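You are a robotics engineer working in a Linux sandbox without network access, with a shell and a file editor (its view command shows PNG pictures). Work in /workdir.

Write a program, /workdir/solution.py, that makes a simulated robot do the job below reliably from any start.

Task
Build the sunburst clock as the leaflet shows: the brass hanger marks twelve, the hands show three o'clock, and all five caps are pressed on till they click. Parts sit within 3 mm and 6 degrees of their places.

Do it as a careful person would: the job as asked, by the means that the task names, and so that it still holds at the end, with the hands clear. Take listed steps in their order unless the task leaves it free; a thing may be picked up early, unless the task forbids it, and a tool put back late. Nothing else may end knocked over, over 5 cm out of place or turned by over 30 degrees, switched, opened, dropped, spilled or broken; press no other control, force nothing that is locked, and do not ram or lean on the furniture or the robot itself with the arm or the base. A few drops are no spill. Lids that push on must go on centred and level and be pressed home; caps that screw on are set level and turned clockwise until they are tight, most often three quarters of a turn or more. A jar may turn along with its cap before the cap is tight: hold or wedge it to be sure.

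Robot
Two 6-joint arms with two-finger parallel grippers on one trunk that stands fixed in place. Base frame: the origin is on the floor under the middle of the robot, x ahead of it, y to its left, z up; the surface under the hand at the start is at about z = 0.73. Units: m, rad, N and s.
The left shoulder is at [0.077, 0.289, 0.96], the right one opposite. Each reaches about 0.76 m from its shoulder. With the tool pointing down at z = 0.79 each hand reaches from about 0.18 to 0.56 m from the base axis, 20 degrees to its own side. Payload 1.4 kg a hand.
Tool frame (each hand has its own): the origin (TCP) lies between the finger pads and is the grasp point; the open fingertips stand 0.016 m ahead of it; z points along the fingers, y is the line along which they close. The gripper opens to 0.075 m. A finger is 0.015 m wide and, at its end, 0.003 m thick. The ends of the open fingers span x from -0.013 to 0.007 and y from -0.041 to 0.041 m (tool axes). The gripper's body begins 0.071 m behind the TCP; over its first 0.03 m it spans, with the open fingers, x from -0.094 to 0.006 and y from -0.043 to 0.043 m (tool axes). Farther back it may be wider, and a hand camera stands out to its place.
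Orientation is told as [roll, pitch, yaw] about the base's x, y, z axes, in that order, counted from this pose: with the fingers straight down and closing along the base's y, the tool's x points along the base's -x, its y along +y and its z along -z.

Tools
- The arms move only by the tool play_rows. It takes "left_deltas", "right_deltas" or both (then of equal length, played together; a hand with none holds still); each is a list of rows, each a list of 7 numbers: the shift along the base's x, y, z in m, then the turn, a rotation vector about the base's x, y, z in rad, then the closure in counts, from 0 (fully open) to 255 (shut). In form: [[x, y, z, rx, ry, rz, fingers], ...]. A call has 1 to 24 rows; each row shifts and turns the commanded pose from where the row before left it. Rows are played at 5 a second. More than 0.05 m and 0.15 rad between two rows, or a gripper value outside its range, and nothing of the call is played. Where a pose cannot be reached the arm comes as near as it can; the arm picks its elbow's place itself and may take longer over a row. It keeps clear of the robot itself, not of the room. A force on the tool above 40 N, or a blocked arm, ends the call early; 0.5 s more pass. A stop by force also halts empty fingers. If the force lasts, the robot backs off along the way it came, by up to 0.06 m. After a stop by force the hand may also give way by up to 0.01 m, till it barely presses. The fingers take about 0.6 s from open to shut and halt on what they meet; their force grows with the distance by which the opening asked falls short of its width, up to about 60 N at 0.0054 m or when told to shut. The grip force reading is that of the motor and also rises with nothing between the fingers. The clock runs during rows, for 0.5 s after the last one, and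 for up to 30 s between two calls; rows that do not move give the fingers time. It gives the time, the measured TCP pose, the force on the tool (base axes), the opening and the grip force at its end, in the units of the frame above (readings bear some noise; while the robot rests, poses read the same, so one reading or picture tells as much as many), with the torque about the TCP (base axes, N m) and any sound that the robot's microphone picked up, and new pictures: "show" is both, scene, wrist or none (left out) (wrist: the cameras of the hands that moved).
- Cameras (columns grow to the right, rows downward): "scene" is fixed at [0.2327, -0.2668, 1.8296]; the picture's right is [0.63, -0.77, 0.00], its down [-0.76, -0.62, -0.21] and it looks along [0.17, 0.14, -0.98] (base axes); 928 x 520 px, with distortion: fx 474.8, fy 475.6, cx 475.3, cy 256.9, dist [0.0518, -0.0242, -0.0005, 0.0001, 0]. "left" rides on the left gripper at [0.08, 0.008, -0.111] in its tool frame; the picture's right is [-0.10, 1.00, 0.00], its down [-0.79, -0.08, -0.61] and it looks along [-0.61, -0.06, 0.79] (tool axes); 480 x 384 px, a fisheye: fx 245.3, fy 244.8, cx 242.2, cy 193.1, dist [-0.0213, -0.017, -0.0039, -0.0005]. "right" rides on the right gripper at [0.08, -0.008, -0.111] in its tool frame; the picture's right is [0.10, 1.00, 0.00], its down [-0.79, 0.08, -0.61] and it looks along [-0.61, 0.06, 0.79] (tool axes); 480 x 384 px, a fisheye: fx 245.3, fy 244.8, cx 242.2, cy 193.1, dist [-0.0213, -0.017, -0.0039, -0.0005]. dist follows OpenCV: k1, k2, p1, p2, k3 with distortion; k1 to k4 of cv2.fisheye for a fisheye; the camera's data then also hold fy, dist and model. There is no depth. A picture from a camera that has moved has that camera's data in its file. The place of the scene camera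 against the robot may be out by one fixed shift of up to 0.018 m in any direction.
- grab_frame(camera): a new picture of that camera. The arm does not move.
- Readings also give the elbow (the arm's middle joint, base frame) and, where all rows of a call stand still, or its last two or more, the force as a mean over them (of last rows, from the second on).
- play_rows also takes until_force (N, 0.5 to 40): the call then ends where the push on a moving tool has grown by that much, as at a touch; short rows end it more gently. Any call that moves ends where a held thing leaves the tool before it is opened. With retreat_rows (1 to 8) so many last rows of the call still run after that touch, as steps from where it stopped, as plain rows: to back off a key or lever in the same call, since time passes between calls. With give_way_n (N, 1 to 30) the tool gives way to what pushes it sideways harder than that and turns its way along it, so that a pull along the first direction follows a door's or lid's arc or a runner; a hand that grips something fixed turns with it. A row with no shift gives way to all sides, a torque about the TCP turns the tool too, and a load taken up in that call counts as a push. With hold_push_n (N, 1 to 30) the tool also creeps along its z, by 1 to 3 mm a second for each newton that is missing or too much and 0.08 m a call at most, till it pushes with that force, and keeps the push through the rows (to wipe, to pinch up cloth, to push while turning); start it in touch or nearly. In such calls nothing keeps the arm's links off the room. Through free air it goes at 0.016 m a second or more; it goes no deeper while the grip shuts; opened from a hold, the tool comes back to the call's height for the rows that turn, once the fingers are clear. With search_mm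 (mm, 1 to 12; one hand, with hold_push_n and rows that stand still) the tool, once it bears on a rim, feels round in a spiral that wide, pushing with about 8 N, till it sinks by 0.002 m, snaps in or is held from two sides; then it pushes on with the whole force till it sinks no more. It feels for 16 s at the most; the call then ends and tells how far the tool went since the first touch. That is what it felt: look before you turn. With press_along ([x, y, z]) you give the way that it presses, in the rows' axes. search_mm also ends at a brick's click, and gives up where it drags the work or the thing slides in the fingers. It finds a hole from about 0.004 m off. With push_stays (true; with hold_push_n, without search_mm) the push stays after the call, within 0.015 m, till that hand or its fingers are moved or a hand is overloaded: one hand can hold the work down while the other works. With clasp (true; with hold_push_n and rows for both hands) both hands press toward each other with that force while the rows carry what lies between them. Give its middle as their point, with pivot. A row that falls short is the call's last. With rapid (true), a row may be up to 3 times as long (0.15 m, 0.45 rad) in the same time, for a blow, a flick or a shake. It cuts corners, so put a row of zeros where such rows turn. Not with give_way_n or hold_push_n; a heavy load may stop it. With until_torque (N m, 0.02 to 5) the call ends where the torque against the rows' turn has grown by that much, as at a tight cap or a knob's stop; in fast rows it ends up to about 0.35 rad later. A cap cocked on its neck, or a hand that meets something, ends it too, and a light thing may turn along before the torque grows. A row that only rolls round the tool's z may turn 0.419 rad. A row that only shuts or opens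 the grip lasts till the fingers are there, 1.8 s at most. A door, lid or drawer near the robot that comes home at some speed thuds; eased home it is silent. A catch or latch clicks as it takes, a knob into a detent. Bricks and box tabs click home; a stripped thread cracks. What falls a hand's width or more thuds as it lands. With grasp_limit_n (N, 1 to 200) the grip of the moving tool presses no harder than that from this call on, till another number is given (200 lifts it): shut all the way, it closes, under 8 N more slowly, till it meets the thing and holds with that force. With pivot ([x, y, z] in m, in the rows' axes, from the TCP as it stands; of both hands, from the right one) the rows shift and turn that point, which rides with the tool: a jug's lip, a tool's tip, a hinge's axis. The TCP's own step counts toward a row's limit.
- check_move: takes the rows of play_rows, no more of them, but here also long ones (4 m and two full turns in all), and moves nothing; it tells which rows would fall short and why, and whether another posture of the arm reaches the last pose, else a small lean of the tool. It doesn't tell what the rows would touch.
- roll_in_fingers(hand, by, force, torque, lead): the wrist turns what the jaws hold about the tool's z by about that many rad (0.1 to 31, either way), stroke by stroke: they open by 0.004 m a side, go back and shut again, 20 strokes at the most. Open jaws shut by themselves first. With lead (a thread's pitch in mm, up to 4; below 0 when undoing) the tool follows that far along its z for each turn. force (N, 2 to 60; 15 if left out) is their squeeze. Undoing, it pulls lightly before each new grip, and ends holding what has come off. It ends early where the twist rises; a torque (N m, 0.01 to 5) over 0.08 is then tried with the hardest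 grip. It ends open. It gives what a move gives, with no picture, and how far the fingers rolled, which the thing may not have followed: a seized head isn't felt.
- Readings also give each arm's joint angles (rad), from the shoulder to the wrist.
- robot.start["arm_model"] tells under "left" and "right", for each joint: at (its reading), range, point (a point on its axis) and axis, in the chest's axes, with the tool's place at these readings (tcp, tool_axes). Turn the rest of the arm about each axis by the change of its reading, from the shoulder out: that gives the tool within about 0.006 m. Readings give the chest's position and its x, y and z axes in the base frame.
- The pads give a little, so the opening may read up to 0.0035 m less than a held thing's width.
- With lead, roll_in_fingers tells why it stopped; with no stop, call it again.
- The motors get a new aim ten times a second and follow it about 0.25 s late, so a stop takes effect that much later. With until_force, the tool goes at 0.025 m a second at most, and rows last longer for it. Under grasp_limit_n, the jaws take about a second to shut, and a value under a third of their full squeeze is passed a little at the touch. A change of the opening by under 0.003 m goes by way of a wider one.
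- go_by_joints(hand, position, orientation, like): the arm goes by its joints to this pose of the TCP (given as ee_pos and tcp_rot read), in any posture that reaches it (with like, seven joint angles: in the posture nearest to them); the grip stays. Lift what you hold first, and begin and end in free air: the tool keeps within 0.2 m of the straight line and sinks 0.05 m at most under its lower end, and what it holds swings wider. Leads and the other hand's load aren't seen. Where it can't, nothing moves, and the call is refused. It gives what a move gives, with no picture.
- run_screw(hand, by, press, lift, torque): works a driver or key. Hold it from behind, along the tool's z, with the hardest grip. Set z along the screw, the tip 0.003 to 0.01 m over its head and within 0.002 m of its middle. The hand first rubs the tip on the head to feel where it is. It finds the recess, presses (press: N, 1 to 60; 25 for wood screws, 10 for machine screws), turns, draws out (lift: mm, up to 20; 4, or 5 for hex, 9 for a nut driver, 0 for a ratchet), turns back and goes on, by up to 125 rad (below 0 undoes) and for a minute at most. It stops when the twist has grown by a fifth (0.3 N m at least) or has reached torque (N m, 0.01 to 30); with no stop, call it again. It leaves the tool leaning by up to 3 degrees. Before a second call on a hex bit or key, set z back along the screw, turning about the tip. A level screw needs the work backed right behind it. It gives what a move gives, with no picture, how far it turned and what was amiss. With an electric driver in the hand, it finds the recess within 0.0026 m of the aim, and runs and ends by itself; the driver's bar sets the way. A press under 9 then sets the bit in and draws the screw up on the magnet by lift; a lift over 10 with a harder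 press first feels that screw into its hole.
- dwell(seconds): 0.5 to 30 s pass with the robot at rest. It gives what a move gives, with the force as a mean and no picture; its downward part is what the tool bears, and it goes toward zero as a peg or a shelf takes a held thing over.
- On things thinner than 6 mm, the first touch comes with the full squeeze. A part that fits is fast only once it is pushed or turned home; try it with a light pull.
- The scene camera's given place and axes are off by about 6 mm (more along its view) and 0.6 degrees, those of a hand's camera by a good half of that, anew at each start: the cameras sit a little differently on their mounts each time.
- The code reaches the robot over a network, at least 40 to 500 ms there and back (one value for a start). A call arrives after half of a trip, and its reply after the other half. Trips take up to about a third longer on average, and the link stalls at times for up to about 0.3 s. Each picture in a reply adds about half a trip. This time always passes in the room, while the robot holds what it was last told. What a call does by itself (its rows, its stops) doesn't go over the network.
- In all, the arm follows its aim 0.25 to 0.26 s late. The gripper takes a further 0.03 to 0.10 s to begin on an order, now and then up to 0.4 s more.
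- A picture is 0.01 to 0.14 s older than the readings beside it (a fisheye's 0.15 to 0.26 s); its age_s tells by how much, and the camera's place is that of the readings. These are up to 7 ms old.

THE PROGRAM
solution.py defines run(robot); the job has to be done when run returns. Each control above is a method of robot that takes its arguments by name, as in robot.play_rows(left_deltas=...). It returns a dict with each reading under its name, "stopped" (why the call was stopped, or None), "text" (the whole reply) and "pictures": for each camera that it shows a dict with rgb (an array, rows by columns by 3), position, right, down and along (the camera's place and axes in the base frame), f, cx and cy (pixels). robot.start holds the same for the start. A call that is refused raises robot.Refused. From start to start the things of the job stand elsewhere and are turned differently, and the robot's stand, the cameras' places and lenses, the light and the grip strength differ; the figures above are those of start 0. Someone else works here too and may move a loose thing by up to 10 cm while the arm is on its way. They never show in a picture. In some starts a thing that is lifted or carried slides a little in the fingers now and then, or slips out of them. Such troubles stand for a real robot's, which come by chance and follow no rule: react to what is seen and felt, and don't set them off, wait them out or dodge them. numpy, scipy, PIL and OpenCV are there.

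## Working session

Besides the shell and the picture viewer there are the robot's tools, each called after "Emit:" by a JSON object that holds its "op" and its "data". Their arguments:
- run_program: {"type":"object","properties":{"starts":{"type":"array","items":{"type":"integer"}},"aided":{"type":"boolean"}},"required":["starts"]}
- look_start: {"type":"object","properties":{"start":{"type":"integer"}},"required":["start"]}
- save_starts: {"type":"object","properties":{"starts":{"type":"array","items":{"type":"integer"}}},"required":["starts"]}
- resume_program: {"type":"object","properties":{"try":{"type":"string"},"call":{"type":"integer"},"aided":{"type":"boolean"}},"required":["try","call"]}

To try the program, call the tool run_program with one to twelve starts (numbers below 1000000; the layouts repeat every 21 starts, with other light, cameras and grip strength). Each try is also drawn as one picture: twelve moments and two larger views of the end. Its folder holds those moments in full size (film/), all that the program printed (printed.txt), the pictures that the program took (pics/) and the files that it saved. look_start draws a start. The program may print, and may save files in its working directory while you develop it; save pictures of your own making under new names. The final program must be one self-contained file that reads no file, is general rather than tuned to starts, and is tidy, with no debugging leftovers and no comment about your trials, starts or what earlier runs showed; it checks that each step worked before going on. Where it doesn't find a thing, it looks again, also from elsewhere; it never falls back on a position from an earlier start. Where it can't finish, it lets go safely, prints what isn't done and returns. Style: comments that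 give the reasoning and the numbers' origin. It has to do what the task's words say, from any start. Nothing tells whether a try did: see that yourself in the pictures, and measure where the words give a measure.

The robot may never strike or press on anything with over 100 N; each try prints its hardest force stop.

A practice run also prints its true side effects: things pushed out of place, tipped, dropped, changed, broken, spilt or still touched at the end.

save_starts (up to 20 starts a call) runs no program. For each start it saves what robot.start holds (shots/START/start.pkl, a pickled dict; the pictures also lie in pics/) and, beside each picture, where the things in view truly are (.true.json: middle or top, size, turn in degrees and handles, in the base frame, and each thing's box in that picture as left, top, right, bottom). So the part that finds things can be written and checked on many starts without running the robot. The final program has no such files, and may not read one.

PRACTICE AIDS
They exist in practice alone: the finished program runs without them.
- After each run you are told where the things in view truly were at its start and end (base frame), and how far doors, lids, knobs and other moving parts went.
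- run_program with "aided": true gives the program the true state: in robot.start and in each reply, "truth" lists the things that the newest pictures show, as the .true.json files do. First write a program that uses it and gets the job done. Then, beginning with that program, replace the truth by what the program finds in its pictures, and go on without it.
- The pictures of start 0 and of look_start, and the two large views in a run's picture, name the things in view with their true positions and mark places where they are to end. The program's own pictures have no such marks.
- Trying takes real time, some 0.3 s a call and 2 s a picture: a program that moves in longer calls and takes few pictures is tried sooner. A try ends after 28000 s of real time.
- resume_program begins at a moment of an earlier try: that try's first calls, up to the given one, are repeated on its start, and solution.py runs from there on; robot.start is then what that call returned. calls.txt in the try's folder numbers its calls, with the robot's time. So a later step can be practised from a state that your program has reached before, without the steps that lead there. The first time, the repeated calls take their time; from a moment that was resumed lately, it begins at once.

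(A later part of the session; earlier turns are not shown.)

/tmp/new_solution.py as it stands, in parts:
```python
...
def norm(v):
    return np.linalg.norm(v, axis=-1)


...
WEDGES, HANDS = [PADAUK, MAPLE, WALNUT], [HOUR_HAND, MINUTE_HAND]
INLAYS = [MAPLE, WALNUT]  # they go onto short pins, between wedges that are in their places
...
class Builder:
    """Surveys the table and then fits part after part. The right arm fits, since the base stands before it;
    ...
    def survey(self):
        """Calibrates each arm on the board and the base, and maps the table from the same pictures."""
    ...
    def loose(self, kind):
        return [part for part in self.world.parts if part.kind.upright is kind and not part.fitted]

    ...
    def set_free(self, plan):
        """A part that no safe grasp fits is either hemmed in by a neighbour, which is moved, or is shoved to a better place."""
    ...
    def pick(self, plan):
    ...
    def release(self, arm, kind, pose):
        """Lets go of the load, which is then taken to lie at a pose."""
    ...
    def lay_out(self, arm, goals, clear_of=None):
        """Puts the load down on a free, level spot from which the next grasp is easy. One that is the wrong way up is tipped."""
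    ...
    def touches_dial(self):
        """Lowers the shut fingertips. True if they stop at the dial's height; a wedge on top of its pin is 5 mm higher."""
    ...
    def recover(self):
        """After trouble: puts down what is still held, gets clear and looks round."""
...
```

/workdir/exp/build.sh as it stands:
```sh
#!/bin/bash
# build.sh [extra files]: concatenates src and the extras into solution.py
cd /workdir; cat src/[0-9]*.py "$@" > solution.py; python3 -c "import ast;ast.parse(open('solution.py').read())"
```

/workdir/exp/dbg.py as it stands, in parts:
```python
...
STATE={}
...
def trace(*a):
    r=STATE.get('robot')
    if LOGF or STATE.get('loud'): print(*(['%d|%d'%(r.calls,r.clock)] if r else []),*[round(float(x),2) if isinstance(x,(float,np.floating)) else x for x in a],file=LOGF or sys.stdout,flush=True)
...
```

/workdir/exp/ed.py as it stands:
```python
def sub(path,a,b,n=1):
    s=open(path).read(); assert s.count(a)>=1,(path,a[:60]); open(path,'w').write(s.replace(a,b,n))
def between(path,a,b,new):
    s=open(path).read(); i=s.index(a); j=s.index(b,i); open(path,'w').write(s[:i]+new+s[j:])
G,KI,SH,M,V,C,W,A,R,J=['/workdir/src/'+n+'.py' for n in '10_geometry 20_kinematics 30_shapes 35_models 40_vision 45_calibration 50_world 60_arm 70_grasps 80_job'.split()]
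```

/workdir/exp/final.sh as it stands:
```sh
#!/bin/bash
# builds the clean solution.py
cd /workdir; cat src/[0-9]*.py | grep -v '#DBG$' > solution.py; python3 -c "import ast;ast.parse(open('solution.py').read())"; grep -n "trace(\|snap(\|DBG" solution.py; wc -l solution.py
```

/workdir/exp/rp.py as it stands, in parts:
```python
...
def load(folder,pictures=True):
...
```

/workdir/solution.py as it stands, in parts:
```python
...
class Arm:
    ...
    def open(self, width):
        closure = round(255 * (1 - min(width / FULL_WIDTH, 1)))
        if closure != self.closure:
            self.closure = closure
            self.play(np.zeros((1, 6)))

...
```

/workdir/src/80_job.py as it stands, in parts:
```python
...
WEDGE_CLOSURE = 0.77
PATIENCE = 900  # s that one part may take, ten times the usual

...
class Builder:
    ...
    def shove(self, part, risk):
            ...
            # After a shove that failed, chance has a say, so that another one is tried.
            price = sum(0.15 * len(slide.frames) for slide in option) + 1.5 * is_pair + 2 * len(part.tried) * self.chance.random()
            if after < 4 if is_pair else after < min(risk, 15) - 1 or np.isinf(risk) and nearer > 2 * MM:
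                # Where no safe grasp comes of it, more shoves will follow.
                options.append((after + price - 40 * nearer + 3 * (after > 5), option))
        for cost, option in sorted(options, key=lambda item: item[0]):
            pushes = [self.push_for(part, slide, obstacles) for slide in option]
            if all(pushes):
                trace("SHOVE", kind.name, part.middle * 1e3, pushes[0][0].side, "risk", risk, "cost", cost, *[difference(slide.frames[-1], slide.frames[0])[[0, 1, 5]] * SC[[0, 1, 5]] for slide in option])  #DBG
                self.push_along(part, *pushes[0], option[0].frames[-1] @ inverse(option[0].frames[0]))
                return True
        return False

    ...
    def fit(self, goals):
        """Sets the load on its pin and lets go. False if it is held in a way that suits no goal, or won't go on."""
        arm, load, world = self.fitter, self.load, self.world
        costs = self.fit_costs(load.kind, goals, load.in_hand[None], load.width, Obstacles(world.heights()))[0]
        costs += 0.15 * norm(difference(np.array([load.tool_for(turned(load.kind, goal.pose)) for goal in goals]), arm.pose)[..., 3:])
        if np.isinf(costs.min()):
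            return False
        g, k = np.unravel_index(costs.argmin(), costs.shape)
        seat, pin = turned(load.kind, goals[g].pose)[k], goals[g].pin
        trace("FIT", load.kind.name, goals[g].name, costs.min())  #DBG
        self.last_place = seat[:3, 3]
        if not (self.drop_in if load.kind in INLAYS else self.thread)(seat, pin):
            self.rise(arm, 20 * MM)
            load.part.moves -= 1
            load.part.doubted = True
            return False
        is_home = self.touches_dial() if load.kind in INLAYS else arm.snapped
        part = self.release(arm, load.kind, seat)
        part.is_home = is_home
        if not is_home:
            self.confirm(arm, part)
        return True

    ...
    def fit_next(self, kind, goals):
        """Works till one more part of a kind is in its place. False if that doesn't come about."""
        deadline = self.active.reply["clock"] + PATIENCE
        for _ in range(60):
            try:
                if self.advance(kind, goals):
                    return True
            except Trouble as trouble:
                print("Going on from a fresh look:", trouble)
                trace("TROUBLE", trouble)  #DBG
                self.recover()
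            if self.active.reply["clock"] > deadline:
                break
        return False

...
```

View /workdir/view/m.png

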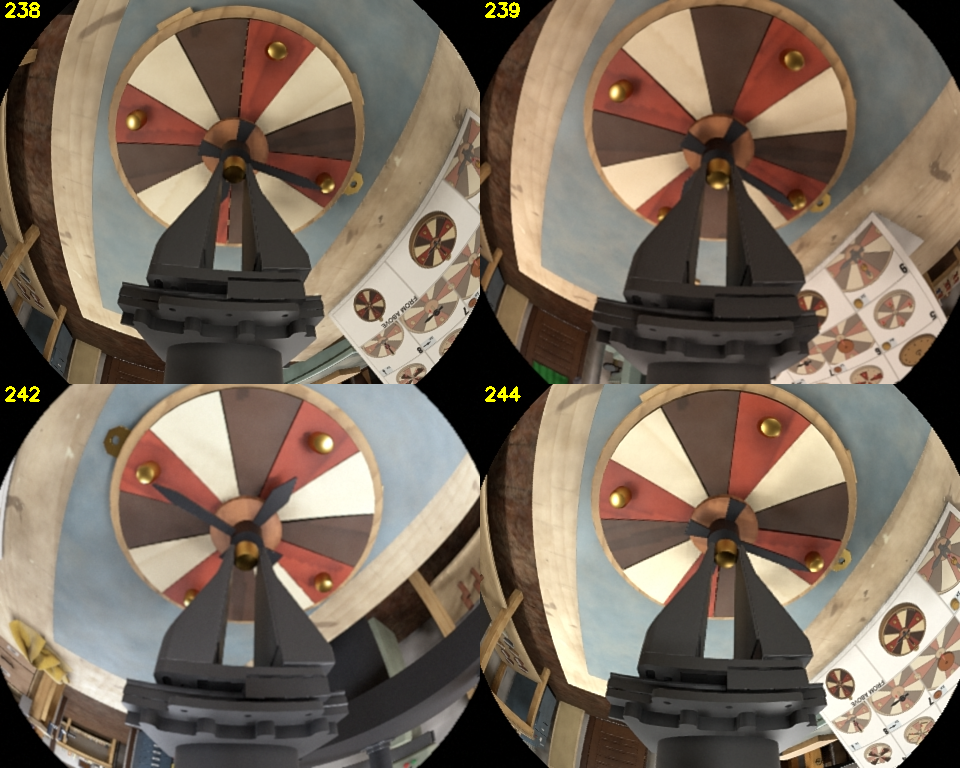

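```bash
cd /workdir; PYTHONPATH=exp python3 - <<'E'
from ed import *
sub(J,'''        is_home = self.touches_dial() if load.kind in INLAYS else arm.snapped
        part = self.release(arm, load.kind, seat)
        part.is_home = is_home
        if not is_home:
''','''        is_level = load.kind in INLAYS and self.touches_dial()
        part = self.release(arm, load.kind, seat)
        part.is_home = is_level or arm.snapped
        if not part.is_home:
''')
sub(J,"PATIENCE = 900  # s that one part may take, ten times the usual","PATIENCE = 1500  # s that one part may take, fifteen times the usual")
sub(J,"for _ in range(60):","for _ in range(100):")
E
sleep 100; cat /tmp/o1.txt /tmp/o2.txt; for r in runs/027_*; do grep -B12 "TROUBLE" $r/log.txt | grep "PICK\|TROUB\|gripped\|FIT\|LAY" | sed 's/stopped in row [0-9]* ([a-z]* hand)://; s/; the commanded.*//; s/wedge //' | cut -c1-125 | sed "s/^/${r: -3} /"; done | grep -v "^235" | head -70
```

```text
new 235_0144 7>1 | 6>1 cpu 14
new 235_0643 11>99>99>99>10>2 | 99>99>99>2 cpu 55
new 237_0327 99>9>2 | 99>3 cpu 27
new 238_0396 99>1 | 99>0 cpu 40
new 239_0132 6>3 | 6>2 cpu 22
new 242_0149 9>3 | 8>2 cpu 9
new 242_0359 99>1 | 99>4 cpu 18
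new 243_0369 10>10>9>2 | 9>8>9>2 cpu 57
new 243_0584 9>1 | 5 cpu 5
new 235_0711 8>99>1 | 9>99>99>2 cpu 40
234 102|207 PICK padauk [289.4 107.3 737.6] right cost 1.08 risk 0.67 direct fine lean 15.0 turn 0.0 z 5.0 w 43.0 57.0
234 110|224    gripped 41.2 [-0.6 -0.5 -1.1]
234 112|225 FIT padauk at 12 0.64
234 113|232 TROUBLE the right arm:  the held thing left the tool
234 204|398    gripped 42.2 [ 1.1 -0.4 -0.1]
234 206|400 FIT maple at 7 0.42
234 207|404 TROUBLE the right arm:  the held thing left the tool
234 307|591    gripped 44.6 [ 0.9  0.1 -1.9]
234 309|593 LAY maple [380.  60. 739.] cost 2.61 onward 1.38 spare 26.74
234 310|595 TROUBLE the left arm:  the held thing left the tool
234 370|711 PICK maple [423.  227.3 741.5] left cost 5.64 risk 0.94  fine lean 4.0 turn 0.0 z 8.0 w 43.0 57.0
234 380|731    gripped 42.2 [-0.3 -0.1 -0.1]
234 381|733 TROUBLE the left arm:  the held thing left the tool
236 131|239 PICK padauk [ 494.5 -609.1  742.6] right cost 4.8 risk 0.8   lean 34.0 turn 0.0 z 1.5 w 43.0 57.0
236 138|258 TROUBLE the fingers didn't get down beside the padauk wedge
236 141|261 PICK padauk [ 493.6 -609.7  742.9] right cost 5.68 risk 1.68   lean 28.0 turn -10.0 z 1.5 w 45.4 59.4
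236 145|268 TROUBLE the fingers didn't get down beside the padauk wedge
236 829|1544 PICK lying cap [ 357.8 -318.8  746.3] right cost 4.39 risk 0.39  fine lean 45.0 turn 0.0 z 1.5 w 13.0 27.0
236 835|1556 TROUBLE the fingers didn't get down beside the lying cap
237 352|621 PICK maple [400.1  41.3 745.5] right cost 2.33 risk 0.99 direct fine lean 11.0 turn 0.0 z 6.7 w 43.0 57.0
237 363|644    gripped 41.3 [-0.2  0.4  0.2]
237 364|646 TROUBLE the right arm:  the held thing left the tool
238 257|475 PICK maple [ 383.4 -532.4  746.4] right cost 1.56 risk 0.74 direct fine lean 11.0 turn 0.0 z 6.7 w 43.0 57.0
238 265|490    gripped 43.5 [ 0.1 -0.   0.1]
238 266|492 TROUBLE the right arm:  the held thing left the tool
238 290|539 LAY maple [ 500. -440.  739.] cost 2.14 onward 0.97 spare 34.38
238 296|551 PICK maple [ 500.  -440.5  745.5] right cost 1.22 risk 0.87 direct fine lean 4.0 turn 0.0 z 8.0 w 43.0 57.0
238 304|569    gripped 42.6 [-0.5 -0.5  0.5]
238 305|572 TROUBLE the right arm:  the held thing left the tool
239 158|299 PICK padauk [418.4 101.2 745.5] right cost 2.36 risk 1.37 direct fine lean 28.0 turn 0.0 z 5.0 w 43.0 57.0
239 169|321    gripped 42.0 [-0.1 -0.   0.5]
239 171|323 FIT padauk at 12 0.37
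239 172|328 TROUBLE the right arm:  the held thing left the tool
240 424|684 PICK walnut [ 369.6 -667.1  736.5] right cost 1.55 risk 1.18 direct fine lean 11.0 turn 0.0 z 6.7 w 43.0 57.0
240 431|696    gripped 32.7 [-0.2 -0.5 -0.2]
240 431|696 TROUBLE the fingers missed the walnut wedge
240 473|763 PICK walnut [ 369.2 -661.3  736.6] right cost 4.9 risk 3.74 direct fine lean 11.0 turn 0.0 z 6.7 w 43.0 57.0
240 481|777    gripped 33.0 [ 0.4 -0.1  0.3]
240 481|777 TROUBLE the fingers missed the walnut wedge
241 174|313 PICK padauk [661.8  74.7 737.6] left cost 11.73 risk 7.03   lean 45.0 turn -20.0 z 1.5 w 38.04 52.04
241 183|334    gripped 30.1 [0.  0.2 0.7]
241 183|334 TROUBLE the fingers missed the padauk wedge
242 106|196 PICK padauk [530.3  18.8 745.4] right cost 2.12 risk 1.83 direct fine lean 28.0 turn 0.0 z 5.0 w 43.0 57.0
242 114|212    gripped 41.6 [ 0.1 -0.1 -1. ]
242 116|214 FIT padauk at 9 0.48
242 117|217 TROUBLE the right arm:  the held thing left the tool
242 156|283 PICK padauk [ 692.1 -229.4  737.6] right cost 5.87 risk 1.87   lean 45.0 turn 10.0 z 1.5 w 48.62 62.62
242 164|299    gripped 42.8 [-7.2 -1.7 -7.5]
242 165|300 TROUBLE the right arm:  the held thing left the tool
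243 388|702 PICK maple [651.6  87.1 737.2] left cost 8.32 risk 3.62   lean 45.0 turn -10.0 z 1.5 w 45.4 52.4
243 399|727    gripped 45.0 [-3.6  1.3 -1.9]
243 401|729 LAY maple [380.  20. 739.] cost 2.12 onward 0.65 spare 26.74
243 402|732 TROUBLE the left arm:  the held thing left the tool
243 593|1050 PICK walnut [ 664.9 -429.8  739.8] right cost 8.85 risk 4.85   lean 45.0 turn -20.0 z 6.0 w 48.81 62.81
243 602|1066 TROUBLE the right arm:  the held thing left the tool
244 253|412 PICK maple [472.8 160.9 746. ] left cost 4.84 risk 0.14   lean 7.0 turn 0.0 z 1.5 w 46.0 60.0
244 262|429    gripped 45.4 [ 1.1 -0.5  0.5]
244 264|430 LAY maple [380.  80. 739.] cost 2.45 onward 1.1 spare 21.01
244 265|434 TROUBLE the left arm:  the held thing left the tool
245 386|637 PICK walnut [ 289.8 -300.1  737.1] right cost 1.39 risk 0.81 direct fine lean 4.0 turn 0.0 z 8.0 w 43.0 57.0
245 395|651    gripped 40.9 [-1.   0.1 -0.9]
245 397|653 TROUBLE the walnut was left behind
245 452|744 PICK walnut [398.2  19.3 745.5] right cost 1.84 risk 1.03 direct fine lean 11.0 turn 0.0 z 6.7 w 43.0 57.0
245 461|764    gripped 39.5 [ 0.9 -0.4 -0.7]
245 462|766 TROUBLE the right arm:  the held thing left the tool
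```

```bash
cd /workdir; pkill -f t2.py; exp/build.sh exp/dbg.py; cd exp; export OMP_NUM_THREADS=1; (python3 mock.py -u 4 2>&1 | tail -9 | cut -c1-200) & (python3 mock.py 12 16 2>&1 | tail -12 | cut -c1-200); wait; cd ..; exp/final.sh; python3 - <<'E'
import ast,re,collections
src=open('/workdir/solution.py').read()
tree=ast.parse(src)
names=collections.Counter(re.findall(r'[A-Za-z_][A-Za-z_0-9]*',src))
for node in ast.walk(tree):
    if isinstance(node,(ast.FunctionDef,ast.ClassDef)) and names[node.name]<2: print('unused def',node.name)
    if isinstance(node,ast.Name) and isinstance(node.ctx,ast.Store) and names[node.id]<2: print('unused name',node.id,node.lineno)
    if isinstance(node,ast.FunctionDef):
        st={n.id for n in ast.walk(node) if isinstance(n,ast.Name) and isinstance(n.ctx,ast.Store)}|{a.arg for a in node.args.args}
        ld={n.id for n in ast.walk(node) if isinstance(n,ast.Name) and isinstance(n.ctx,ast.Load)}
        for x in st-ld-{'_','self'}: print('unused local',node.name,x)
print([(i+1,len(l)) for i,l in enumerate(src.split('\n')) if len(l)>140])
# undefined globals
import builtins,importlib.util,dis,types
spec=importlib.util.spec_from_file_location('s','/workdir/solution.py'); S=importlib.util.module_from_spec(spec); spec.loader.exec_module(S)
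def walk(c):
    for i in dis.get_instructions(c):
        if i.opname=='LOAD_GLOBAL' and not hasattr(S,i.argval) and not hasattr(builtins,i.argval): print('undefined',i.argval,c.co_name)
    for k in c.co_consts:
        if isinstance(k,types.CodeType): walk(k)
walk(compile(src,'s','exec'))
print(re.findall(r'\bopen\(.*|import os|pickle|truth',src)[:30])
E
sed -n '/    def shove/,/    def push_along/p' solution.py
```

```text
LAY upturned maple wedge [ 460. -480.  739.] cost 3.37 onward 1.59 spare 51.57
PICK upturned maple wedge [ 460. -480.  746.] right cost 5.32 risk 1.32  fine lean 45.0 turn 0.0 z 1.5 w 49.0 63.0
LAY maple wedge [ 440. -480.  739.] cost 1.45 onward 0.68 spare 47.5
PICK upturned walnut wedge [ 275. -515.  737.] right cost 5.21 risk 1.21  fine lean 45.0 turn 0.0 z 1.5 w 49.0 63.0
LAY walnut wedge [ 440. -460.  739.] cost 1.68 onward 0.89 spare 78.31
SHOVE walnut wedge [666. -23. 736.] right risk inf cost 5.45 [ 4.  0. 15.] [-16.  -7.  17.]
SHOVE walnut wedge [674. -22. 737.] right risk inf cost 4.23 [-16.  -7.  17.]
SHOVE rosette [ 649. -143.  734.] right risk inf cost 3.0 [  0. -90.   0.]
4 calls 611 clock 1566 cpu 37  r2F r1F l6L r2FS r5L r1F r1F r3F r3F r9L r5L r1F r1F r5L r1F r5L r1FSS l7L r3F l5L l4L r1F r4L r1F l5L r2F l5L r2FS r5L r1F r2F r4F l5L r2F
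SHOVE padauk wedge [ 664. -570.  736.] right risk inf cost 5.59 [37. 11. 38.] [-29.  19.   0.]
SHOVE padauk wedge [ 694. -561.  737.] right risk 7.51 cost 1.64 [-29.  19.   0.]
SHOVE maple wedge [677.  50. 737.] right risk 9.19 cost 4.49 [-5. 50.  0.] [-9. -4. 34.]
SHOVE maple wedge [672. 100. 737.] left risk 8.52 cost 2.21 [-9. -4. 34.]
SHOVE walnut wedge [ 653. -433.  739.] right risk 9.17 cost -0.03 [-76.  72.   0.]
12 calls 775 clock 1903 cpu 51  r1F r1F l5L r1FSS r5L r1F r1F r5L r1F l6L r1FSS l5L r2F r5F r1F r4F r4F r4F r1F r1F r4F r4FS r2F r8L r1F r1F r4L r4L r1F r5L r1F r5L r1F r5L r1F r1F r3F l5L r1F
SHOVE maple wedge [ 681. -591.  737.] right risk 14.83 cost 3.02 [-20.  -2.   0.]
16 calls 584 clock 1499 cpu 19  r1F r1F r1F l5L r2F l5L r2F r5L r1F l7L r2FS r7L r1F r1F r1F r2F l6L r3F r4L r4L r1F r4L r4L r1F r5L r1F l5L r2F r1F r2F r4F l5L r1F
2175 solution.py
unused def __add__
unused local shove cost
[]
['open(self, width):', 'open(plan.opening)', 'open(plan.opening)', 'open(max(self.load.opening, arm.width + 10 * MM))', 'open(0)', 'open(50 * MM)', 'open(0)', 'open(0)', 'open(arm.width + 4.5 * MM)', 'open(load.width)', 'open(max(arm.width + 10 * MM, 30 * MM))']
    def shove(self, part, risk):
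        """Slides or turns a part with the shut fingertips, to where it is safer to grip, or else nearer. False if nothing helps.
        A wedge may have to be both slid and turned; then the first of the two is done."""
        kind, heights = part.kind, self.world.heights([part])
        obstacles, table = Obstacles(heights), self.tables[kind]
        easy = Grasps(*(column[(table.cost < 2.5) & is_grounded(table.pose, table.width)] for column in table))
        shoulder = min((arm.chain.root[:2] for arm in self.arms), key=lambda root: norm(part.middle[:2] - root))
        short = shift(*4 * MM * unit(part.middle[:2] - shoulder))  # a shove may end so much further out than planned

        def end(slide, error):
            return (resting_poses(kind, error @ slide.frames[-1], heights) or [slide.frames[-1]])[0]

        singles = [[slide] for slide in slides(kind, part.pose, heights, 4)]
        pairs = [[first, second] for first in slides(kind, part.pose, heights, 6) if kind.upright in WEDGES
                 for second in slides(kind, end(first, np.eye(4)), heights, 6) if first.is_turn or second.is_turn]
        options = []
        for option in singles + pairs:
            poses, is_pair = turned(kind, end(option[-1], short)), len(option) > 1
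            after = min(pick_costs(arm, poses, easy if is_pair else table, obstacles)[0].min(initial=15) for arm in self.near(part))
            nearer = norm(part.middle[:2] - shoulder) - norm(apply(option[-1].frames[-1], np.r_[kind.middle, 0])[:2] - shoulder)
            # After a shove that failed, chance has a say, so that another one is tried.
            price = sum(0.15 * len(slide.frames) for slide in option) + 1.5 * is_pair + 2 * len(part.tried) * self.chance.random()
            if after < 4 if is_pair else after < min(risk, 15) - 1 or np.isinf(risk) and nearer > 2 * MM:
                # Where no safe grasp comes of it, more shoves will follow.
                options.append((after + price - 40 * nearer + 3 * (after > 5), option))
        for cost, option in sorted(options, key=lambda item: item[0]):
            pushes = [self.push_for(part, slide, obstacles) for slide in option]
            if all(pushes):
                self.push_along(part, *pushes[0], option[0].frames[-1] @ inverse(option[0].frames[0]))
                return True
        return False

    def push_for(self, part, slide, obstacles):
        """An arm that can make a shove, and the tool's path; None if neither can."""
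        # Behind a far edge the leaning fingers come to rest on that edge, and hook it.
        for (behind, resting), arm in product(np.array([(11, 2.5), (6, 5)]) * MM, self.near(part)):
            tips = apply(slide.frames, np.r_[slide.contact - behind * slide.direction, 0][None])[:, 0]
            tips[:, 2] = max(slide.frames[0, 2, 3], self.world.ground[cells(tips)].max() - MM) + max(part.kind.height - 11 * MM, 0)
            tools, costs = touch_poses(arm, tips[0])
            paths = shift(*(tips - tips[0]).T)[:, None] @ tools
            ends = shift(z=resting) @ paths[np.linspace(0, len(tips) - 1, len(tips) // 4 + 2).astype(int)]
            costs = costs + (effort(arm, ends, 10 * MM) + np.where(obstacles.room(ends, 0.0) > 0, 0, np.inf)).max(0)
            if np.isfinite(costs.min()):
                return arm, paths[:, costs.argmin()]
        return None

    def push_along(self, part, arm, path, motion):
```

```bash
cd /workdir; PYTHONPATH=exp python3 - <<'E'
from ed import *
sub(J,"for cost, option in sorted(options, key=lambda item: item[0]):","for _, option in sorted(options, key=lambda item: item[0]):")
sub(J,'"cost", cost, *[diff','"cost", _, *[diff')
E
cat > exp/far.py <<'E'

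# ---- development only: fetches the hardest wedge
def build(self):
    self.survey()
    wedges=[p for p in self.world.parts if p.kind in WEDGES]
    risks=[min(self.plan(p,[]).risk,50)+0.1*WEDGES.index(p.kind) for p in wedges]
    for k in np.argsort(risks)[::-1][:2]:
        if risks[k]<6.3 or STATE['robot'].clock>190: break
        kind,place=wedges[k].kind,wedges[k].middle
        while STATE['robot'].clock<300:
            part=min(self.loose(kind),key=lambda p:norm(p.middle-place)); place=part.middle
            try:
                plan=self.plan(part,[]); trace('RISK',plan.risk)
                if plan.risk>6 and self.set_free(plan): continue
                if np.isinf(plan.cost): trace('STUCK'); break
                if self.pick(plan): self.lay_out(plan.arm,[]); trace('FETCHED'); break
            except Trouble as t:
                trace('TROUBLE',t); self.recover()
Builder.build=build
E
exp/build.sh exp/dbg.py exp/far.py
```

```text
(no output)
```

Emit:
{"op": "run_program", "data": {"starts": [4,25,0,5,6,10,12,15], "aided": true}}

```text
start 4: the program crashed; ended at 92 s after 46 calls; force stops 0; side effects: none; picture: runs/028_start4/film.png
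truly, at the start (base frame, m): padauk clock wedge middle [0.648, 0.117, 0.742], turned 146.0 degrees; maple clock wedge middle [0.409, -0.458, 0.746], turned -125.0 degrees; walnut clock wedge middle [0.667, -0.033, 0.737], turned 89.0 degrees; padauk clock wedge middle [0.676, -0.478, 0.737], turned -49.0 degrees; maple clock wedge middle [0.464, -0.014, 0.746], turned -15.0 degrees; walnut clock wedge middle [0.273, -0.527, 0.737], turned 59.0 degrees; padauk clock wedge middle [0.317, 0.068, 0.746], turned 17.0 degrees; maple clock wedge middle [0.267, -0.358, 0.737], turned -79.0 degrees; walnut clock wedge middle [0.297, 0.208, 0.74], turned -64.0 degrees; padauk clock wedge middle [0.415, -0.627, 0.742], turned 69.0 degrees; maple clock wedge middle [0.483, 0.072, 0.746], turned 0.0 degrees; walnut clock wedge middle [0.483, -0.368, 0.746], turned 180.0 degrees; clock rosette middle [0.65, -0.145, 0.735], turned -172.0 degrees; short hour hand middle [0.565, -0.418, 0.75], turned -90.0 degrees; long minute hand middle [0.597, -0.518, 0.75], turned -90.0 degrees; brass clock cap middle [0.379, 0.223, 0.736], turned 131.0 degrees
truly, at the end (base frame, m): padauk clock wedge middle [0.648, 0.117, 0.742], turned 146.0 degrees; maple clock wedge middle [0.409, -0.458, 0.746], turned -125.0 degrees; walnut clock wedge middle [0.667, -0.033, 0.737], turned 89.0 degrees; padauk clock wedge middle [0.676, -0.478, 0.737], turned -49.0 degrees; maple clock wedge middle [0.464, -0.014, 0.746], turned -15.0 degrees; walnut clock wedge middle [0.273, -0.527, 0.737], turned 59.0 degrees; padauk clock wedge middle [0.317, 0.068, 0.746], turned 17.0 degrees; maple clock wedge middle [0.267, -0.358, 0.737], turned -79.0 degrees; walnut clock wedge middle [0.297, 0.208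, 0.74], turned -64.0 degrees; padauk clock wedge middle [0.415, -0.627, 0.742], turned 69.0 degrees; maple clock wedge middle [0.483, 0.072, 0.746], turned 0.0 degrees; walnut clock wedge middle [0.483, -0.368, 0.746], turned 180.0 degrees; clock rosette middle [0.65, -0.145, 0.735], turned -172.0 degrees; short hour hand middle [0.565, -0.418, 0.75], turned -90.0 degrees; long minute hand middle [0.597, -0.518, 0.75], turned -90.0 degrees; brass clock cap middle [0.379, 0.223, 0.736], turned 131.0 degrees
Traceback (most recent call last):
  File "solution.py", line 2208, in run
    Builder(robot).build()
    ~~~~~~~~~~~~~~~~~~~~^^
  File "solution.py", line 2245, in build
    if risks[k]<6.3 or STATE['robot'].clock>190: break
                       ~~~~~^^^^^^^^^
KeyError: 'robot'

start 25: the program crashed; ended at 77 s after 46 calls; force stops 0; side effects: none; picture: runs/028_start25/film.png
truly, at the start (base frame, m): padauk clock wedge middle [0.648, 0.117, 0.742], turned 146.0 degrees; maple clock wedge middle [0.409, -0.458, 0.746], turned -125.0 degrees; walnut clock wedge middle [0.667, -0.033, 0.737], turned 89.0 degrees; padauk clock wedge middle [0.676, -0.478, 0.737], turned -49.0 degrees; maple clock wedge middle [0.464, -0.014, 0.746], turned -15.0 degrees; walnut clock wedge middle [0.273, -0.527, 0.737], turned 59.0 degrees; padauk clock wedge middle [0.317, 0.068, 0.746], turned 17.0 degrees; maple clock wedge middle [0.267, -0.358, 0.737], turned -79.0 degrees; walnut clock wedge middle [0.297, 0.208, 0.74], turned -64.0 degrees; padauk clock wedge middle [0.415, -0.627, 0.742], turned 69.0 degrees; maple clock wedge middle [0.483, 0.072, 0.746], turned 0.0 degrees; walnut clock wedge middle [0.483, -0.368, 0.746], turned 180.0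 degrees; clock rosette middle [0.65, -0.145, 0.735], turned -172.0 degrees; short hour hand middle [0.565, -0.418, 0.75], turned -90.0 degrees; long minute hand middle [0.597, -0.518, 0.75], turned -90.0 degrees; brass clock cap middle [0.379, 0.223, 0.736], turned 131.0 degrees
truly, at the end (base frame, m): padauk clock wedge middle [0.648, 0.117, 0.742], turned 146.0 degrees; maple clock wedge middle [0.409, -0.458, 0.746], turned -125.0 degrees; walnut clock wedge middle [0.667, -0.033, 0.737], turned 89.0 degrees; padauk clock wedge middle [0.676, -0.478, 0.737], turned -49.0 degrees; maple clock wedge middle [0.464, -0.014, 0.746], turned -15.0 degrees; walnut clock wedge middle [0.273, -0.527, 0.737], turned 59.0 degrees; padauk clock wedge middle [0.317, 0.068, 0.746], turned 17.0 degrees; maple clock wedge middle [0.267, -0.358, 0.737], turned -79.0 degrees; walnut clock wedge middle [0.297, 0.208, 0.74], turned -64.0 degrees; padauk clock wedge middle [0.415, -0.627, 0.742], turned 69.0 degrees; maple clock wedge middle [0.483, 0.072, 0.746], turned 0.0 degrees; walnut clock wedge middle [0.483, -0.368, 0.746], turned 180.0 degrees; clock rosette middle [0.65, -0.145, 0.735], turned -172.0 degrees; short hour hand middle [0.565, -0.418, 0.75], turned -90.0 degrees; long minute hand middle [0.597, -0.518, 0.75], turned -90.0 degrees; brass clock cap middle [0.599, 0.199, 0.745], turned -154.0 degrees
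Traceback (most recent call last):
  File "solution.py", line 2208, in run
    Builder(robot).build()
    ~~~~~~~~~~~~~~~~~~~~^^
  File "solution.py", line 2245, in build
    if risks[k]<6.3 or STATE['robot'].clock>190: break
                       ~~~~~^^^^^^^^^
KeyError: 'robot'

start 0: the program crashed; ended at 76 s after 46 calls; force stops 0; side effects: none; picture: runs/028_start0/film.png
truly, at the start (base frame, m): padauk clock wedge middle [0.675, 0.078, 0.737], turned 14.0 degrees; maple clock wedge middle [0.39, -0.619, 0.742], turned 107.0 degrees; walnut clock wedge middle [0.379, 0.06, 0.746], turned -52.0 degrees; padauk clock wedge middle [0.521, -0.587, 0.746], turned 26.0 degrees; maple clock wedge middle [0.478, 0.221, 0.744], turned 16.0 degrees; walnut clock wedge middle [0.377, -0.368, 0.746], turned 0.0 degrees; padauk clock wedge middle [0.278, -0.155, 0.737], turned 88.0 degrees; maple clock wedge middle [0.285, -0.524, 0.737], turned -78.0 degrees; walnut clock wedge middle [0.342, 0.242, 0.737], turned -166.0 degrees; padauk clock wedge middle [0.377, -0.452, 0.746], turned 180.0 degrees; maple clock wedge middle [0.51, 0.061, 0.746], turned 177.0 degrees; walnut clock wedge middle [0.483, -0.368, 0.746], turned 180.0 degrees; clock rosette middle [0.473, -0.478, 0.744], turned -33.0 degrees; short hour hand middle [0.565, -0.418, 0.75], turned -90.0 degrees; long minute hand middle [0.597, -0.518, 0.75], turned -90.0 degrees; brass clock cap middle [0.556, 0.142, 0.745], turned -172.0 degrees
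truly, at the end (base frame, m): padauk clock wedge middle [0.675, 0.078, 0.737], turned 14.0 degrees; maple clock wedge middle [0.39, -0.619, 0.742], turned 107.0 degrees; walnut clock wedge middle [0.379, 0.06, 0.746], turned -52.0 degrees; padauk clock wedge middle [0.521, -0.587, 0.746], turned 26.0 degrees; maple clock wedge middle [0.478, 0.221, 0.744], turned 16.0 degrees; walnut clock wedge middle [0.377, -0.368, 0.746], turned 0.0 degrees; padauk clock wedge middle [0.278, -0.155, 0.737], turned 88.0 degrees; maple clock wedge middle [0.285, -0.524, 0.737], turned -78.0 degrees; walnut clock wedge middle [0.342, 0.242, 0.737], turned -166.0 degrees; padauk clock wedge middle [0.377, -0.452, 0.746], turned 180.0 degrees; maple clock wedge middle [0.51, 0.061, 0.746], turned 177.0 degrees; walnut clock wedge middle [0.483, -0.368, 0.746], turned 180.0 degrees; clock rosette middle [0.473, -0.478, 0.744], turned -33.0 degrees; short hour hand middle [0.565, -0.418, 0.75], turned -90.0 degrees; long minute hand middle [0.597, -0.518, 0.75], turned -90.0 degrees; brass clock cap middle [0.556, 0.142, 0.745], turned -172.0 degrees
Traceback (most recent call last):
  File "solution.py", line 2208, in run
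    Builder(robot).build()
    ~~~~~~~~~~~~~~~~~~~~^^
  File "solution.py", line 2245, in build
    if risks[k]<6.3 or STATE['robot'].clock>190: break
                       ~~~~~^^^^^^^^^
KeyError: 'robot'

start 5: the program crashed; ended at 95 s after 46 calls; force stops 0; side effects: none; picture: runs/028_start5/film.png
truly, at the start (base frame, m): padauk clock wedge middle [0.277, 0.124, 0.737], turned 61.0 degrees; maple clock wedge middle [0.354, -0.522, 0.746], turned 53.0 degrees; walnut clock wedge middle [0.368, 0.304, 0.737], turned -124.0 degrees; padauk clock wedge middle [0.49, -0.623, 0.742], turned 87.0 degrees; maple clock wedge middle [0.687, 0.113, 0.737], turned -177.0 degrees; walnut clock wedge middle [0.335, -0.407, 0.746], turned -10.0 degrees; padauk clock wedge middle [0.465, -0.004, 0.746], turned 180.0 degrees; maple clock wedge middle [0.683, -0.564, 0.737], turned 83.0 degrees; walnut clock wedge middle [0.51, 0.219, 0.745], turned 102.0 degrees; padauk clock wedge middle [0.381, -0.629, 0.737], turned 7.0 degrees; maple clock wedge middle [0.414, 0.089, 0.746], turned -24.0 degrees; walnut clock wedge middle [0.475, -0.409, 0.746], turned 98.0 degrees; clock rosette middle [0.297, -0.274, 0.735], turned 7.0 degrees; short hour hand middle [0.565, -0.418, 0.75], turned -90.0 degrees; long minute hand middle [0.597, -0.518, 0.75], turned -90.0 degrees; brass clock cap middle [0.543, 0.054, 0.745], turned -31.0 degrees
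truly, at the end (base frame, m): padauk clock wedge middle [0.277, 0.124, 0.737], turned 61.0 degrees; maple clock wedge middle [0.354, -0.522, 0.746], turned 53.0 degrees; walnut clock wedge middle [0.368, 0.304, 0.737], turned -124.0 degrees; padauk clock wedge middle [0.49, -0.623, 0.742], turned 87.0 degrees; maple clock wedge middle [0.687, 0.113, 0.737], turned -177.0 degrees; walnut clock wedge middle [0.335, -0.407, 0.746], turned -10.0 degrees; padauk clock wedge middle [0.465, -0.004, 0.746], turned 180.0 degrees; maple clock wedge middle [0.683, -0.564, 0.737], turned 83.0 degrees; walnut clock wedge middle [0.51, 0.219, 0.745], turned 102.0 degrees; padauk clock wedge middle [0.381, -0.629, 0.737], turned 7.0 degrees; maple clock wedge middle [0.414, 0.089, 0.746], turned -24.0 degrees; walnut clock wedge middle [0.475, -0.409, 0.746], turned 98.0 degrees; clock rosette middle [0.297, -0.274, 0.735], turned 7.0 degrees; short hour hand middle [0.565, -0.418, 0.75], turned -90.0 degrees; long minute hand middle [0.597, -0.518, 0.75], turned -90.0 degrees; brass clock cap middle [0.543, 0.054, 0.745], turned -31.0 degrees
Traceback (most recent call last):
  File "solution.py", line 2208, in run
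    Builder(robot).build()
    ~~~~~~~~~~~~~~~~~~~~^^
  File "solution.py", line 2245, in build
    if risks[k]<6.3 or STATE['robot'].clock>190: break
                       ~~~~~^^^^^^^^^
KeyError: 'robot'

start 6: the program crashed; ended at 78 s after 46 calls; force stops 0; side effects: none; picture: runs/028_start6/film.png
truly, at the start (base frame, m): padauk clock wedge middle [0.483, -0.012, 0.746], turned 180.0 degrees; maple clock wedge middle [0.357, -0.552, 0.746], turned 102.0 degrees; walnut clock wedge middle [0.293, -0.16, 0.737], turned 124.0 degrees; padauk clock wedge middle [0.668, -0.556, 0.737], turned -106.0 degrees; maple clock wedge middle [0.652, 0.124, 0.74], turned -98.0 degrees; walnut clock wedge middle [0.297, -0.448, 0.742], turned -151.0 degrees; padauk clock wedge middle [0.377, 0.072, 0.746], turned 180.0 degrees; maple clock wedge middle [0.466, -0.472, 0.746], turned -115.0 degrees; walnut clock wedge middle [0.377, 0.156, 0.746], turned 0.0 degrees; padauk clock wedge middle [0.429, -0.657, 0.737], turned -159.0 degrees; maple clock wedge middle [0.522, 0.122, 0.746], turned 135.0 degrees; walnut clock wedge middle [0.483, -0.368, 0.746], turned 180.0 degrees; clock rosette middle [0.674, -0.194, 0.735], turned 18.0 degrees; short hour hand middle [0.565, -0.418, 0.75], turned -90.0 degrees; long minute hand middle [0.597, -0.518, 0.75], turned -90.0 degrees; brass clock cap middle [0.332, 0.237, 0.736], turned 21.0 degrees
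truly, at the end (base frame, m): padauk clock wedge middle [0.483, -0.012, 0.746], turned 180.0 degrees; maple clock wedge middle [0.357, -0.552, 0.746], turned 102.0 degrees; walnut clock wedge middle [0.293, -0.16, 0.737], turned 124.0 degrees; padauk clock wedge middle [0.668, -0.556, 0.737], turned -106.0 degrees; maple clock wedge middle [0.652, 0.124, 0.74], turned -98.0 degrees; walnut clock wedge middle [0.297, -0.448, 0.742], turned -151.0 degrees; padauk clock wedge middle [0.377, 0.072, 0.746], turned 180.0 degrees; maple clock wedge middle [0.466, -0.472, 0.746], turned -115.0 degrees; walnut clock wedge middle [0.377, 0.156, 0.746], turned 0.0 degrees; padauk clock wedge middle [0.429, -0.657, 0.737], turned -159.0 degrees; maple clock wedge middle [0.522, 0.122, 0.746], turned 135.0 degrees; walnut clock wedge middle [0.483, -0.368, 0.746], turned 180.0 degrees; clock rosette middle [0.674, -0.194, 0.735], turned 18.0 degrees; short hour hand middle [0.565, -0.418, 0.75], turned -90.0 degrees; long minute hand middle [0.597, -0.518, 0.75], turned -90.0 degrees; brass clock cap middle [0.332, 0.237, 0.736], turned 21.0 degrees
Traceback (most recent call last):
  File "solution.py", line 2208, in run
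    Builder(robot).build()
    ~~~~~~~~~~~~~~~~~~~~^^
  File "solution.py", line 2245, in build
    if risks[k]<6.3 or STATE['robot'].clock>190: break
                       ~~~~~^^^^^^^^^
KeyError: 'robot'

start 10: the program crashed; ended at 82 s after 46 calls; force stops 0; side effects: none; picture: runs/028_start10/film.png
truly, at the start (base frame, m): padauk clock wedge middle [0.679, 0.027, 0.737], turned -58.0 degrees; maple clock wedge middle [0.379, -0.747, 0.737], turned -18.0 degrees; walnut clock wedge middle [0.328, -0.105, 0.746], turned 103.0 degrees; padauk clock wedge middle [0.483, -0.552, 0.746], turned 0.0 degrees; maple clock wedge middle [0.483, 0.056, 0.746], turned 180.0 degrees; walnut clock wedge middle [0.281, -0.37, 0.737], turned 84.0 degrees; padauk clock wedge middle [0.316, -0.017, 0.744], turned 178.0 degrees; maple clock wedge middle [0.349, -0.646, 0.746], turned -160.0 degrees; walnut clock wedge middle [0.408, 0.19, 0.737], turned 167.0 degrees; padauk clock wedge middle [0.377, -0.552, 0.746], turned 180.0 degrees; maple clock wedge middle [0.51, -0.054, 0.746], turned 164.0 degrees; walnut clock wedge middle [0.483, -0.468, 0.746], turned 180.0 degrees; clock rosette middle [0.594, -0.139, 0.744], turned -4.0 degrees; short hour hand middle [0.565, -0.518, 0.75], turned -90.0 degrees; long minute hand middle [0.597, -0.618, 0.75], turned -90.0 degrees; brass clock cap middle [0.659, -0.094, 0.736], turned 159.0 degrees
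truly, at the end (base frame, m): padauk clock wedge middle [0.679, 0.027, 0.737], turned -58.0 degrees; maple clock wedge middle [0.379, -0.747, 0.737], turned -18.0 degrees; walnut clock wedge middle [0.328, -0.105, 0.746], turned 103.0 degrees; padauk clock wedge middle [0.483, -0.552, 0.746], turned 0.0 degrees; maple clock wedge middle [0.483, 0.056, 0.746], turned 180.0 degrees; walnut clock wedge middle [0.281, -0.37, 0.737], turned 84.0 degrees; padauk clock wedge middle [0.316, -0.017, 0.744], turned 178.0 degrees; maple clock wedge middle [0.349, -0.646, 0.746], turned -160.0 degrees; walnut clock wedge middle [0.408, 0.19, 0.737], turned 167.0 degrees; padauk clock wedge middle [0.377, -0.552, 0.746], turned 180.0 degrees; maple clock wedge middle [0.51, -0.054, 0.746], turned 164.0 degrees; walnut clock wedge middle [0.483, -0.468, 0.746], turned 180.0 degrees; clock rosette middle [0.594, -0.139, 0.744], turned -4.0 degrees; short hour hand middle [0.565, -0.518, 0.75], turned -90.0 degrees; long minute hand middle [0.597, -0.618, 0.75], turned -90.0 degrees; brass clock cap middle [0.659, -0.094, 0.736], turned 159.0 degrees
Traceback (most recent call last):
  File "solution.py", line 2208, in run
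    Builder(robot).build()
    ~~~~~~~~~~~~~~~~~~~~^^
  File "solution.py", line 2245, in build
    if risks[k]<6.3 or STATE['robot'].clock>190: break
                       ~~~~~^^^^^^^^^
KeyError: 'robot'

start 12: the program crashed; ended at 91 s after 46 calls; force stops 0; side effects: none; picture: runs/028_start12/film.png
truly, at the start (base frame, m): padauk clock wedge middle [0.48, 0.248, 0.737], turned -12.0 degrees; maple clock wedge middle [0.36, -0.621, 0.746], turned -39.0 degrees; walnut clock wedge middle [0.455, -0.061, 0.746], turned 151.0 degrees; padauk clock wedge middle [0.655, -0.572, 0.737], turned -94.0 degrees; maple clock wedge middle [0.678, 0.047, 0.737], turned -85.0 degrees; walnut clock wedge middle [0.377, -0.418, 0.746], turned 0.0 degrees; padauk clock wedge middle [0.285, -0.034, 0.737], turned 74.0 degrees; maple clock wedge middle [0.478, -0.66, 0.743], turned -117.0 degrees; walnut clock wedge middle [0.335, 0.142, 0.746], turned -114.0 degrees; padauk clock wedge middle [0.377, -0.502, 0.746], turned 180.0 degrees; maple clock wedge middle [0.485, 0.076, 0.746], turned -3.0 degrees; walnut clock wedge middle [0.646, -0.456, 0.74], turned 95.0 degrees; clock rosette middle [0.67, -0.084, 0.735], turned 95.0 degrees; short hour hand middle [0.565, -0.468, 0.75], turned -90.0 degrees; long minute hand middle [0.597, -0.568, 0.75], turned -90.0 degrees; brass clock cap middle [0.62, -0.021, 0.745], turned -16.0 degrees
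truly, at the end (base frame, m): padauk clock wedge middle [0.48, 0.248, 0.737], turned -12.0 degrees; maple clock wedge middle [0.36, -0.621, 0.746], turned -39.0 degrees; walnut clock wedge middle [0.455, -0.061, 0.746], turned 151.0 degrees; padauk clock wedge middle [0.655, -0.572, 0.737], turned -94.0 degrees; maple clock wedge middle [0.678, 0.047, 0.737], turned -85.0 degrees; walnut clock wedge middle [0.377, -0.418, 0.746], turned 0.0 degrees; padauk clock wedge middle [0.285, -0.034, 0.737], turned 74.0 degrees; maple clock wedge middle [0.478, -0.66, 0.743], turned -117.0 degrees; walnut clock wedge middle [0.335, 0.142, 0.746], turned -114.0 degrees; padauk clock wedge middle [0.377, -0.502, 0.746], turned 180.0 degrees; maple clock wedge middle [0.485, 0.076, 0.746], turned -3.0 degrees; walnut clock wedge middle [0.646, -0.456, 0.74], turned 95.0 degrees; clock rosette middle [0.67, -0.084, 0.735], turned 95.0 degrees; short hour hand middle [0.565, -0.468, 0.75], turned -90.0 degrees; long minute hand middle [0.597, -0.568, 0.75], turned -90.0 degrees; brass clock cap middle [0.62, -0.021, 0.745], turned -16.0 degrees
Traceback (most recent call last):
  File "solution.py", line 2208, in run
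    Builder(robot).build()
    ~~~~~~~~~~~~~~~~~~~~^^
  File "solution.py", line 2245, in build
    if risks[k]<6.3 or STATE['robot'].clock>190: break
                       ~~~~~^^^^^^^^^
KeyError: 'robot'

start 15: the program crashed; ended at 86 s after 46 calls; force stops 0; side effects: none; picture: runs/028_start15/film.png
truly, at the start (base frame, m): padauk clock wedge middle [0.681, 0.138, 0.737], turned 65.0 degrees; maple clock wedge middle [0.386, -0.414, 0.746], turned -66.0 degrees; walnut clock wedge middle [0.353, 0.157, 0.746], turned -86.0 degrees; padauk clock wedge middle [0.483, -0.452, 0.746], turned 0.0 degrees; maple clock wedge middle [0.474, 0.047, 0.746], turned -95.0 degrees; walnut clock wedge middle [0.287, -0.561, 0.737], turned 81.0 degrees; padauk clock wedge middle [0.307, 0.066, 0.743], turned 13.0 degrees; maple clock wedge middle [0.483, -0.536, 0.746], turned 180.0 degrees; walnut clock wedge middle [0.651, 0.029, 0.742], turned -179.0 degrees; padauk clock wedge middle [0.284, -0.357, 0.737], turned -103.0 degrees; maple clock wedge middle [0.503, 0.225, 0.737], turned 165.0 degrees; walnut clock wedge middle [0.456, -0.642, 0.737], turned 165.0 degrees; clock rosette middle [0.655, -0.207, 0.735], turned -40.0 degrees; short hour hand middle [0.565, -0.418, 0.75], turned -90.0 degrees; long minute hand middle [0.597, -0.518, 0.75], turned -90.0 degrees; brass clock cap middle [0.425, 0.169, 0.745], turned 140.0 degrees
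truly, at the end (base frame, m): padauk clock wedge middle [0.681, 0.138, 0.737], turned 65.0 degrees; maple clock wedge middle [0.386, -0.414, 0.746], turned -66.0 degrees; walnut clock wedge middle [0.353, 0.157, 0.746], turned -86.0 degrees; padauk clock wedge middle [0.483, -0.452, 0.746], turned 0.0 degrees; maple clock wedge middle [0.474, 0.047, 0.746], turned -95.0 degrees; walnut clock wedge middle [0.287, -0.561, 0.737], turned 81.0 degrees; padauk clock wedge middle [0.307, 0.066, 0.743], turned 13.0 degrees; maple clock wedge middle [0.483, -0.536, 0.746], turned 180.0 degrees; walnut clock wedge middle [0.651, 0.029, 0.742], turned -179.0 degrees; padauk clock wedge middle [0.284, -0.357, 0.737], turned -103.0 degrees; maple clock wedge middle [0.503, 0.225, 0.737], turned 165.0 degrees; walnut clock wedge middle [0.456, -0.642, 0.737], turned 165.0 degrees; clock rosette middle [0.655, -0.207, 0.735], turned -40.0 degrees; short hour hand middle [0.565, -0.418, 0.75], turned -90.0 degrees; long minute hand middle [0.597, -0.518, 0.75], turned -90.0 degrees; brass clock cap middle [0.425, 0.169, 0.745], turned 140.0 degrees
Traceback (most recent call last):
  File "solution.py", line 2208, in run
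    Builder(robot).build()
    ~~~~~~~~~~~~~~~~~~~~^^
  File "solution.py", line 2245, in build
    if risks[k]<6.3 or STATE['robot'].clock>190: break
                       ~~~~~^^^^^^^^^
KeyError: 'robot'
```

```bash
cd /workdir; exp/build.sh exp/dbg.py exp/far.py exp/rec.py; grep -n "STATE\[.robot.\] *=" solution.py; tail -5 solution.py
```

```text
2294:        STATE['robot']=Recorder(robot); _run(STATE['robot'])
        STATE['robot']=Recorder(robot); _run(STATE['robot'])
    except SystemExit as e:
        print("cut off", e)
    finally:
        print('cpu %.0f' % time.process_time())
```

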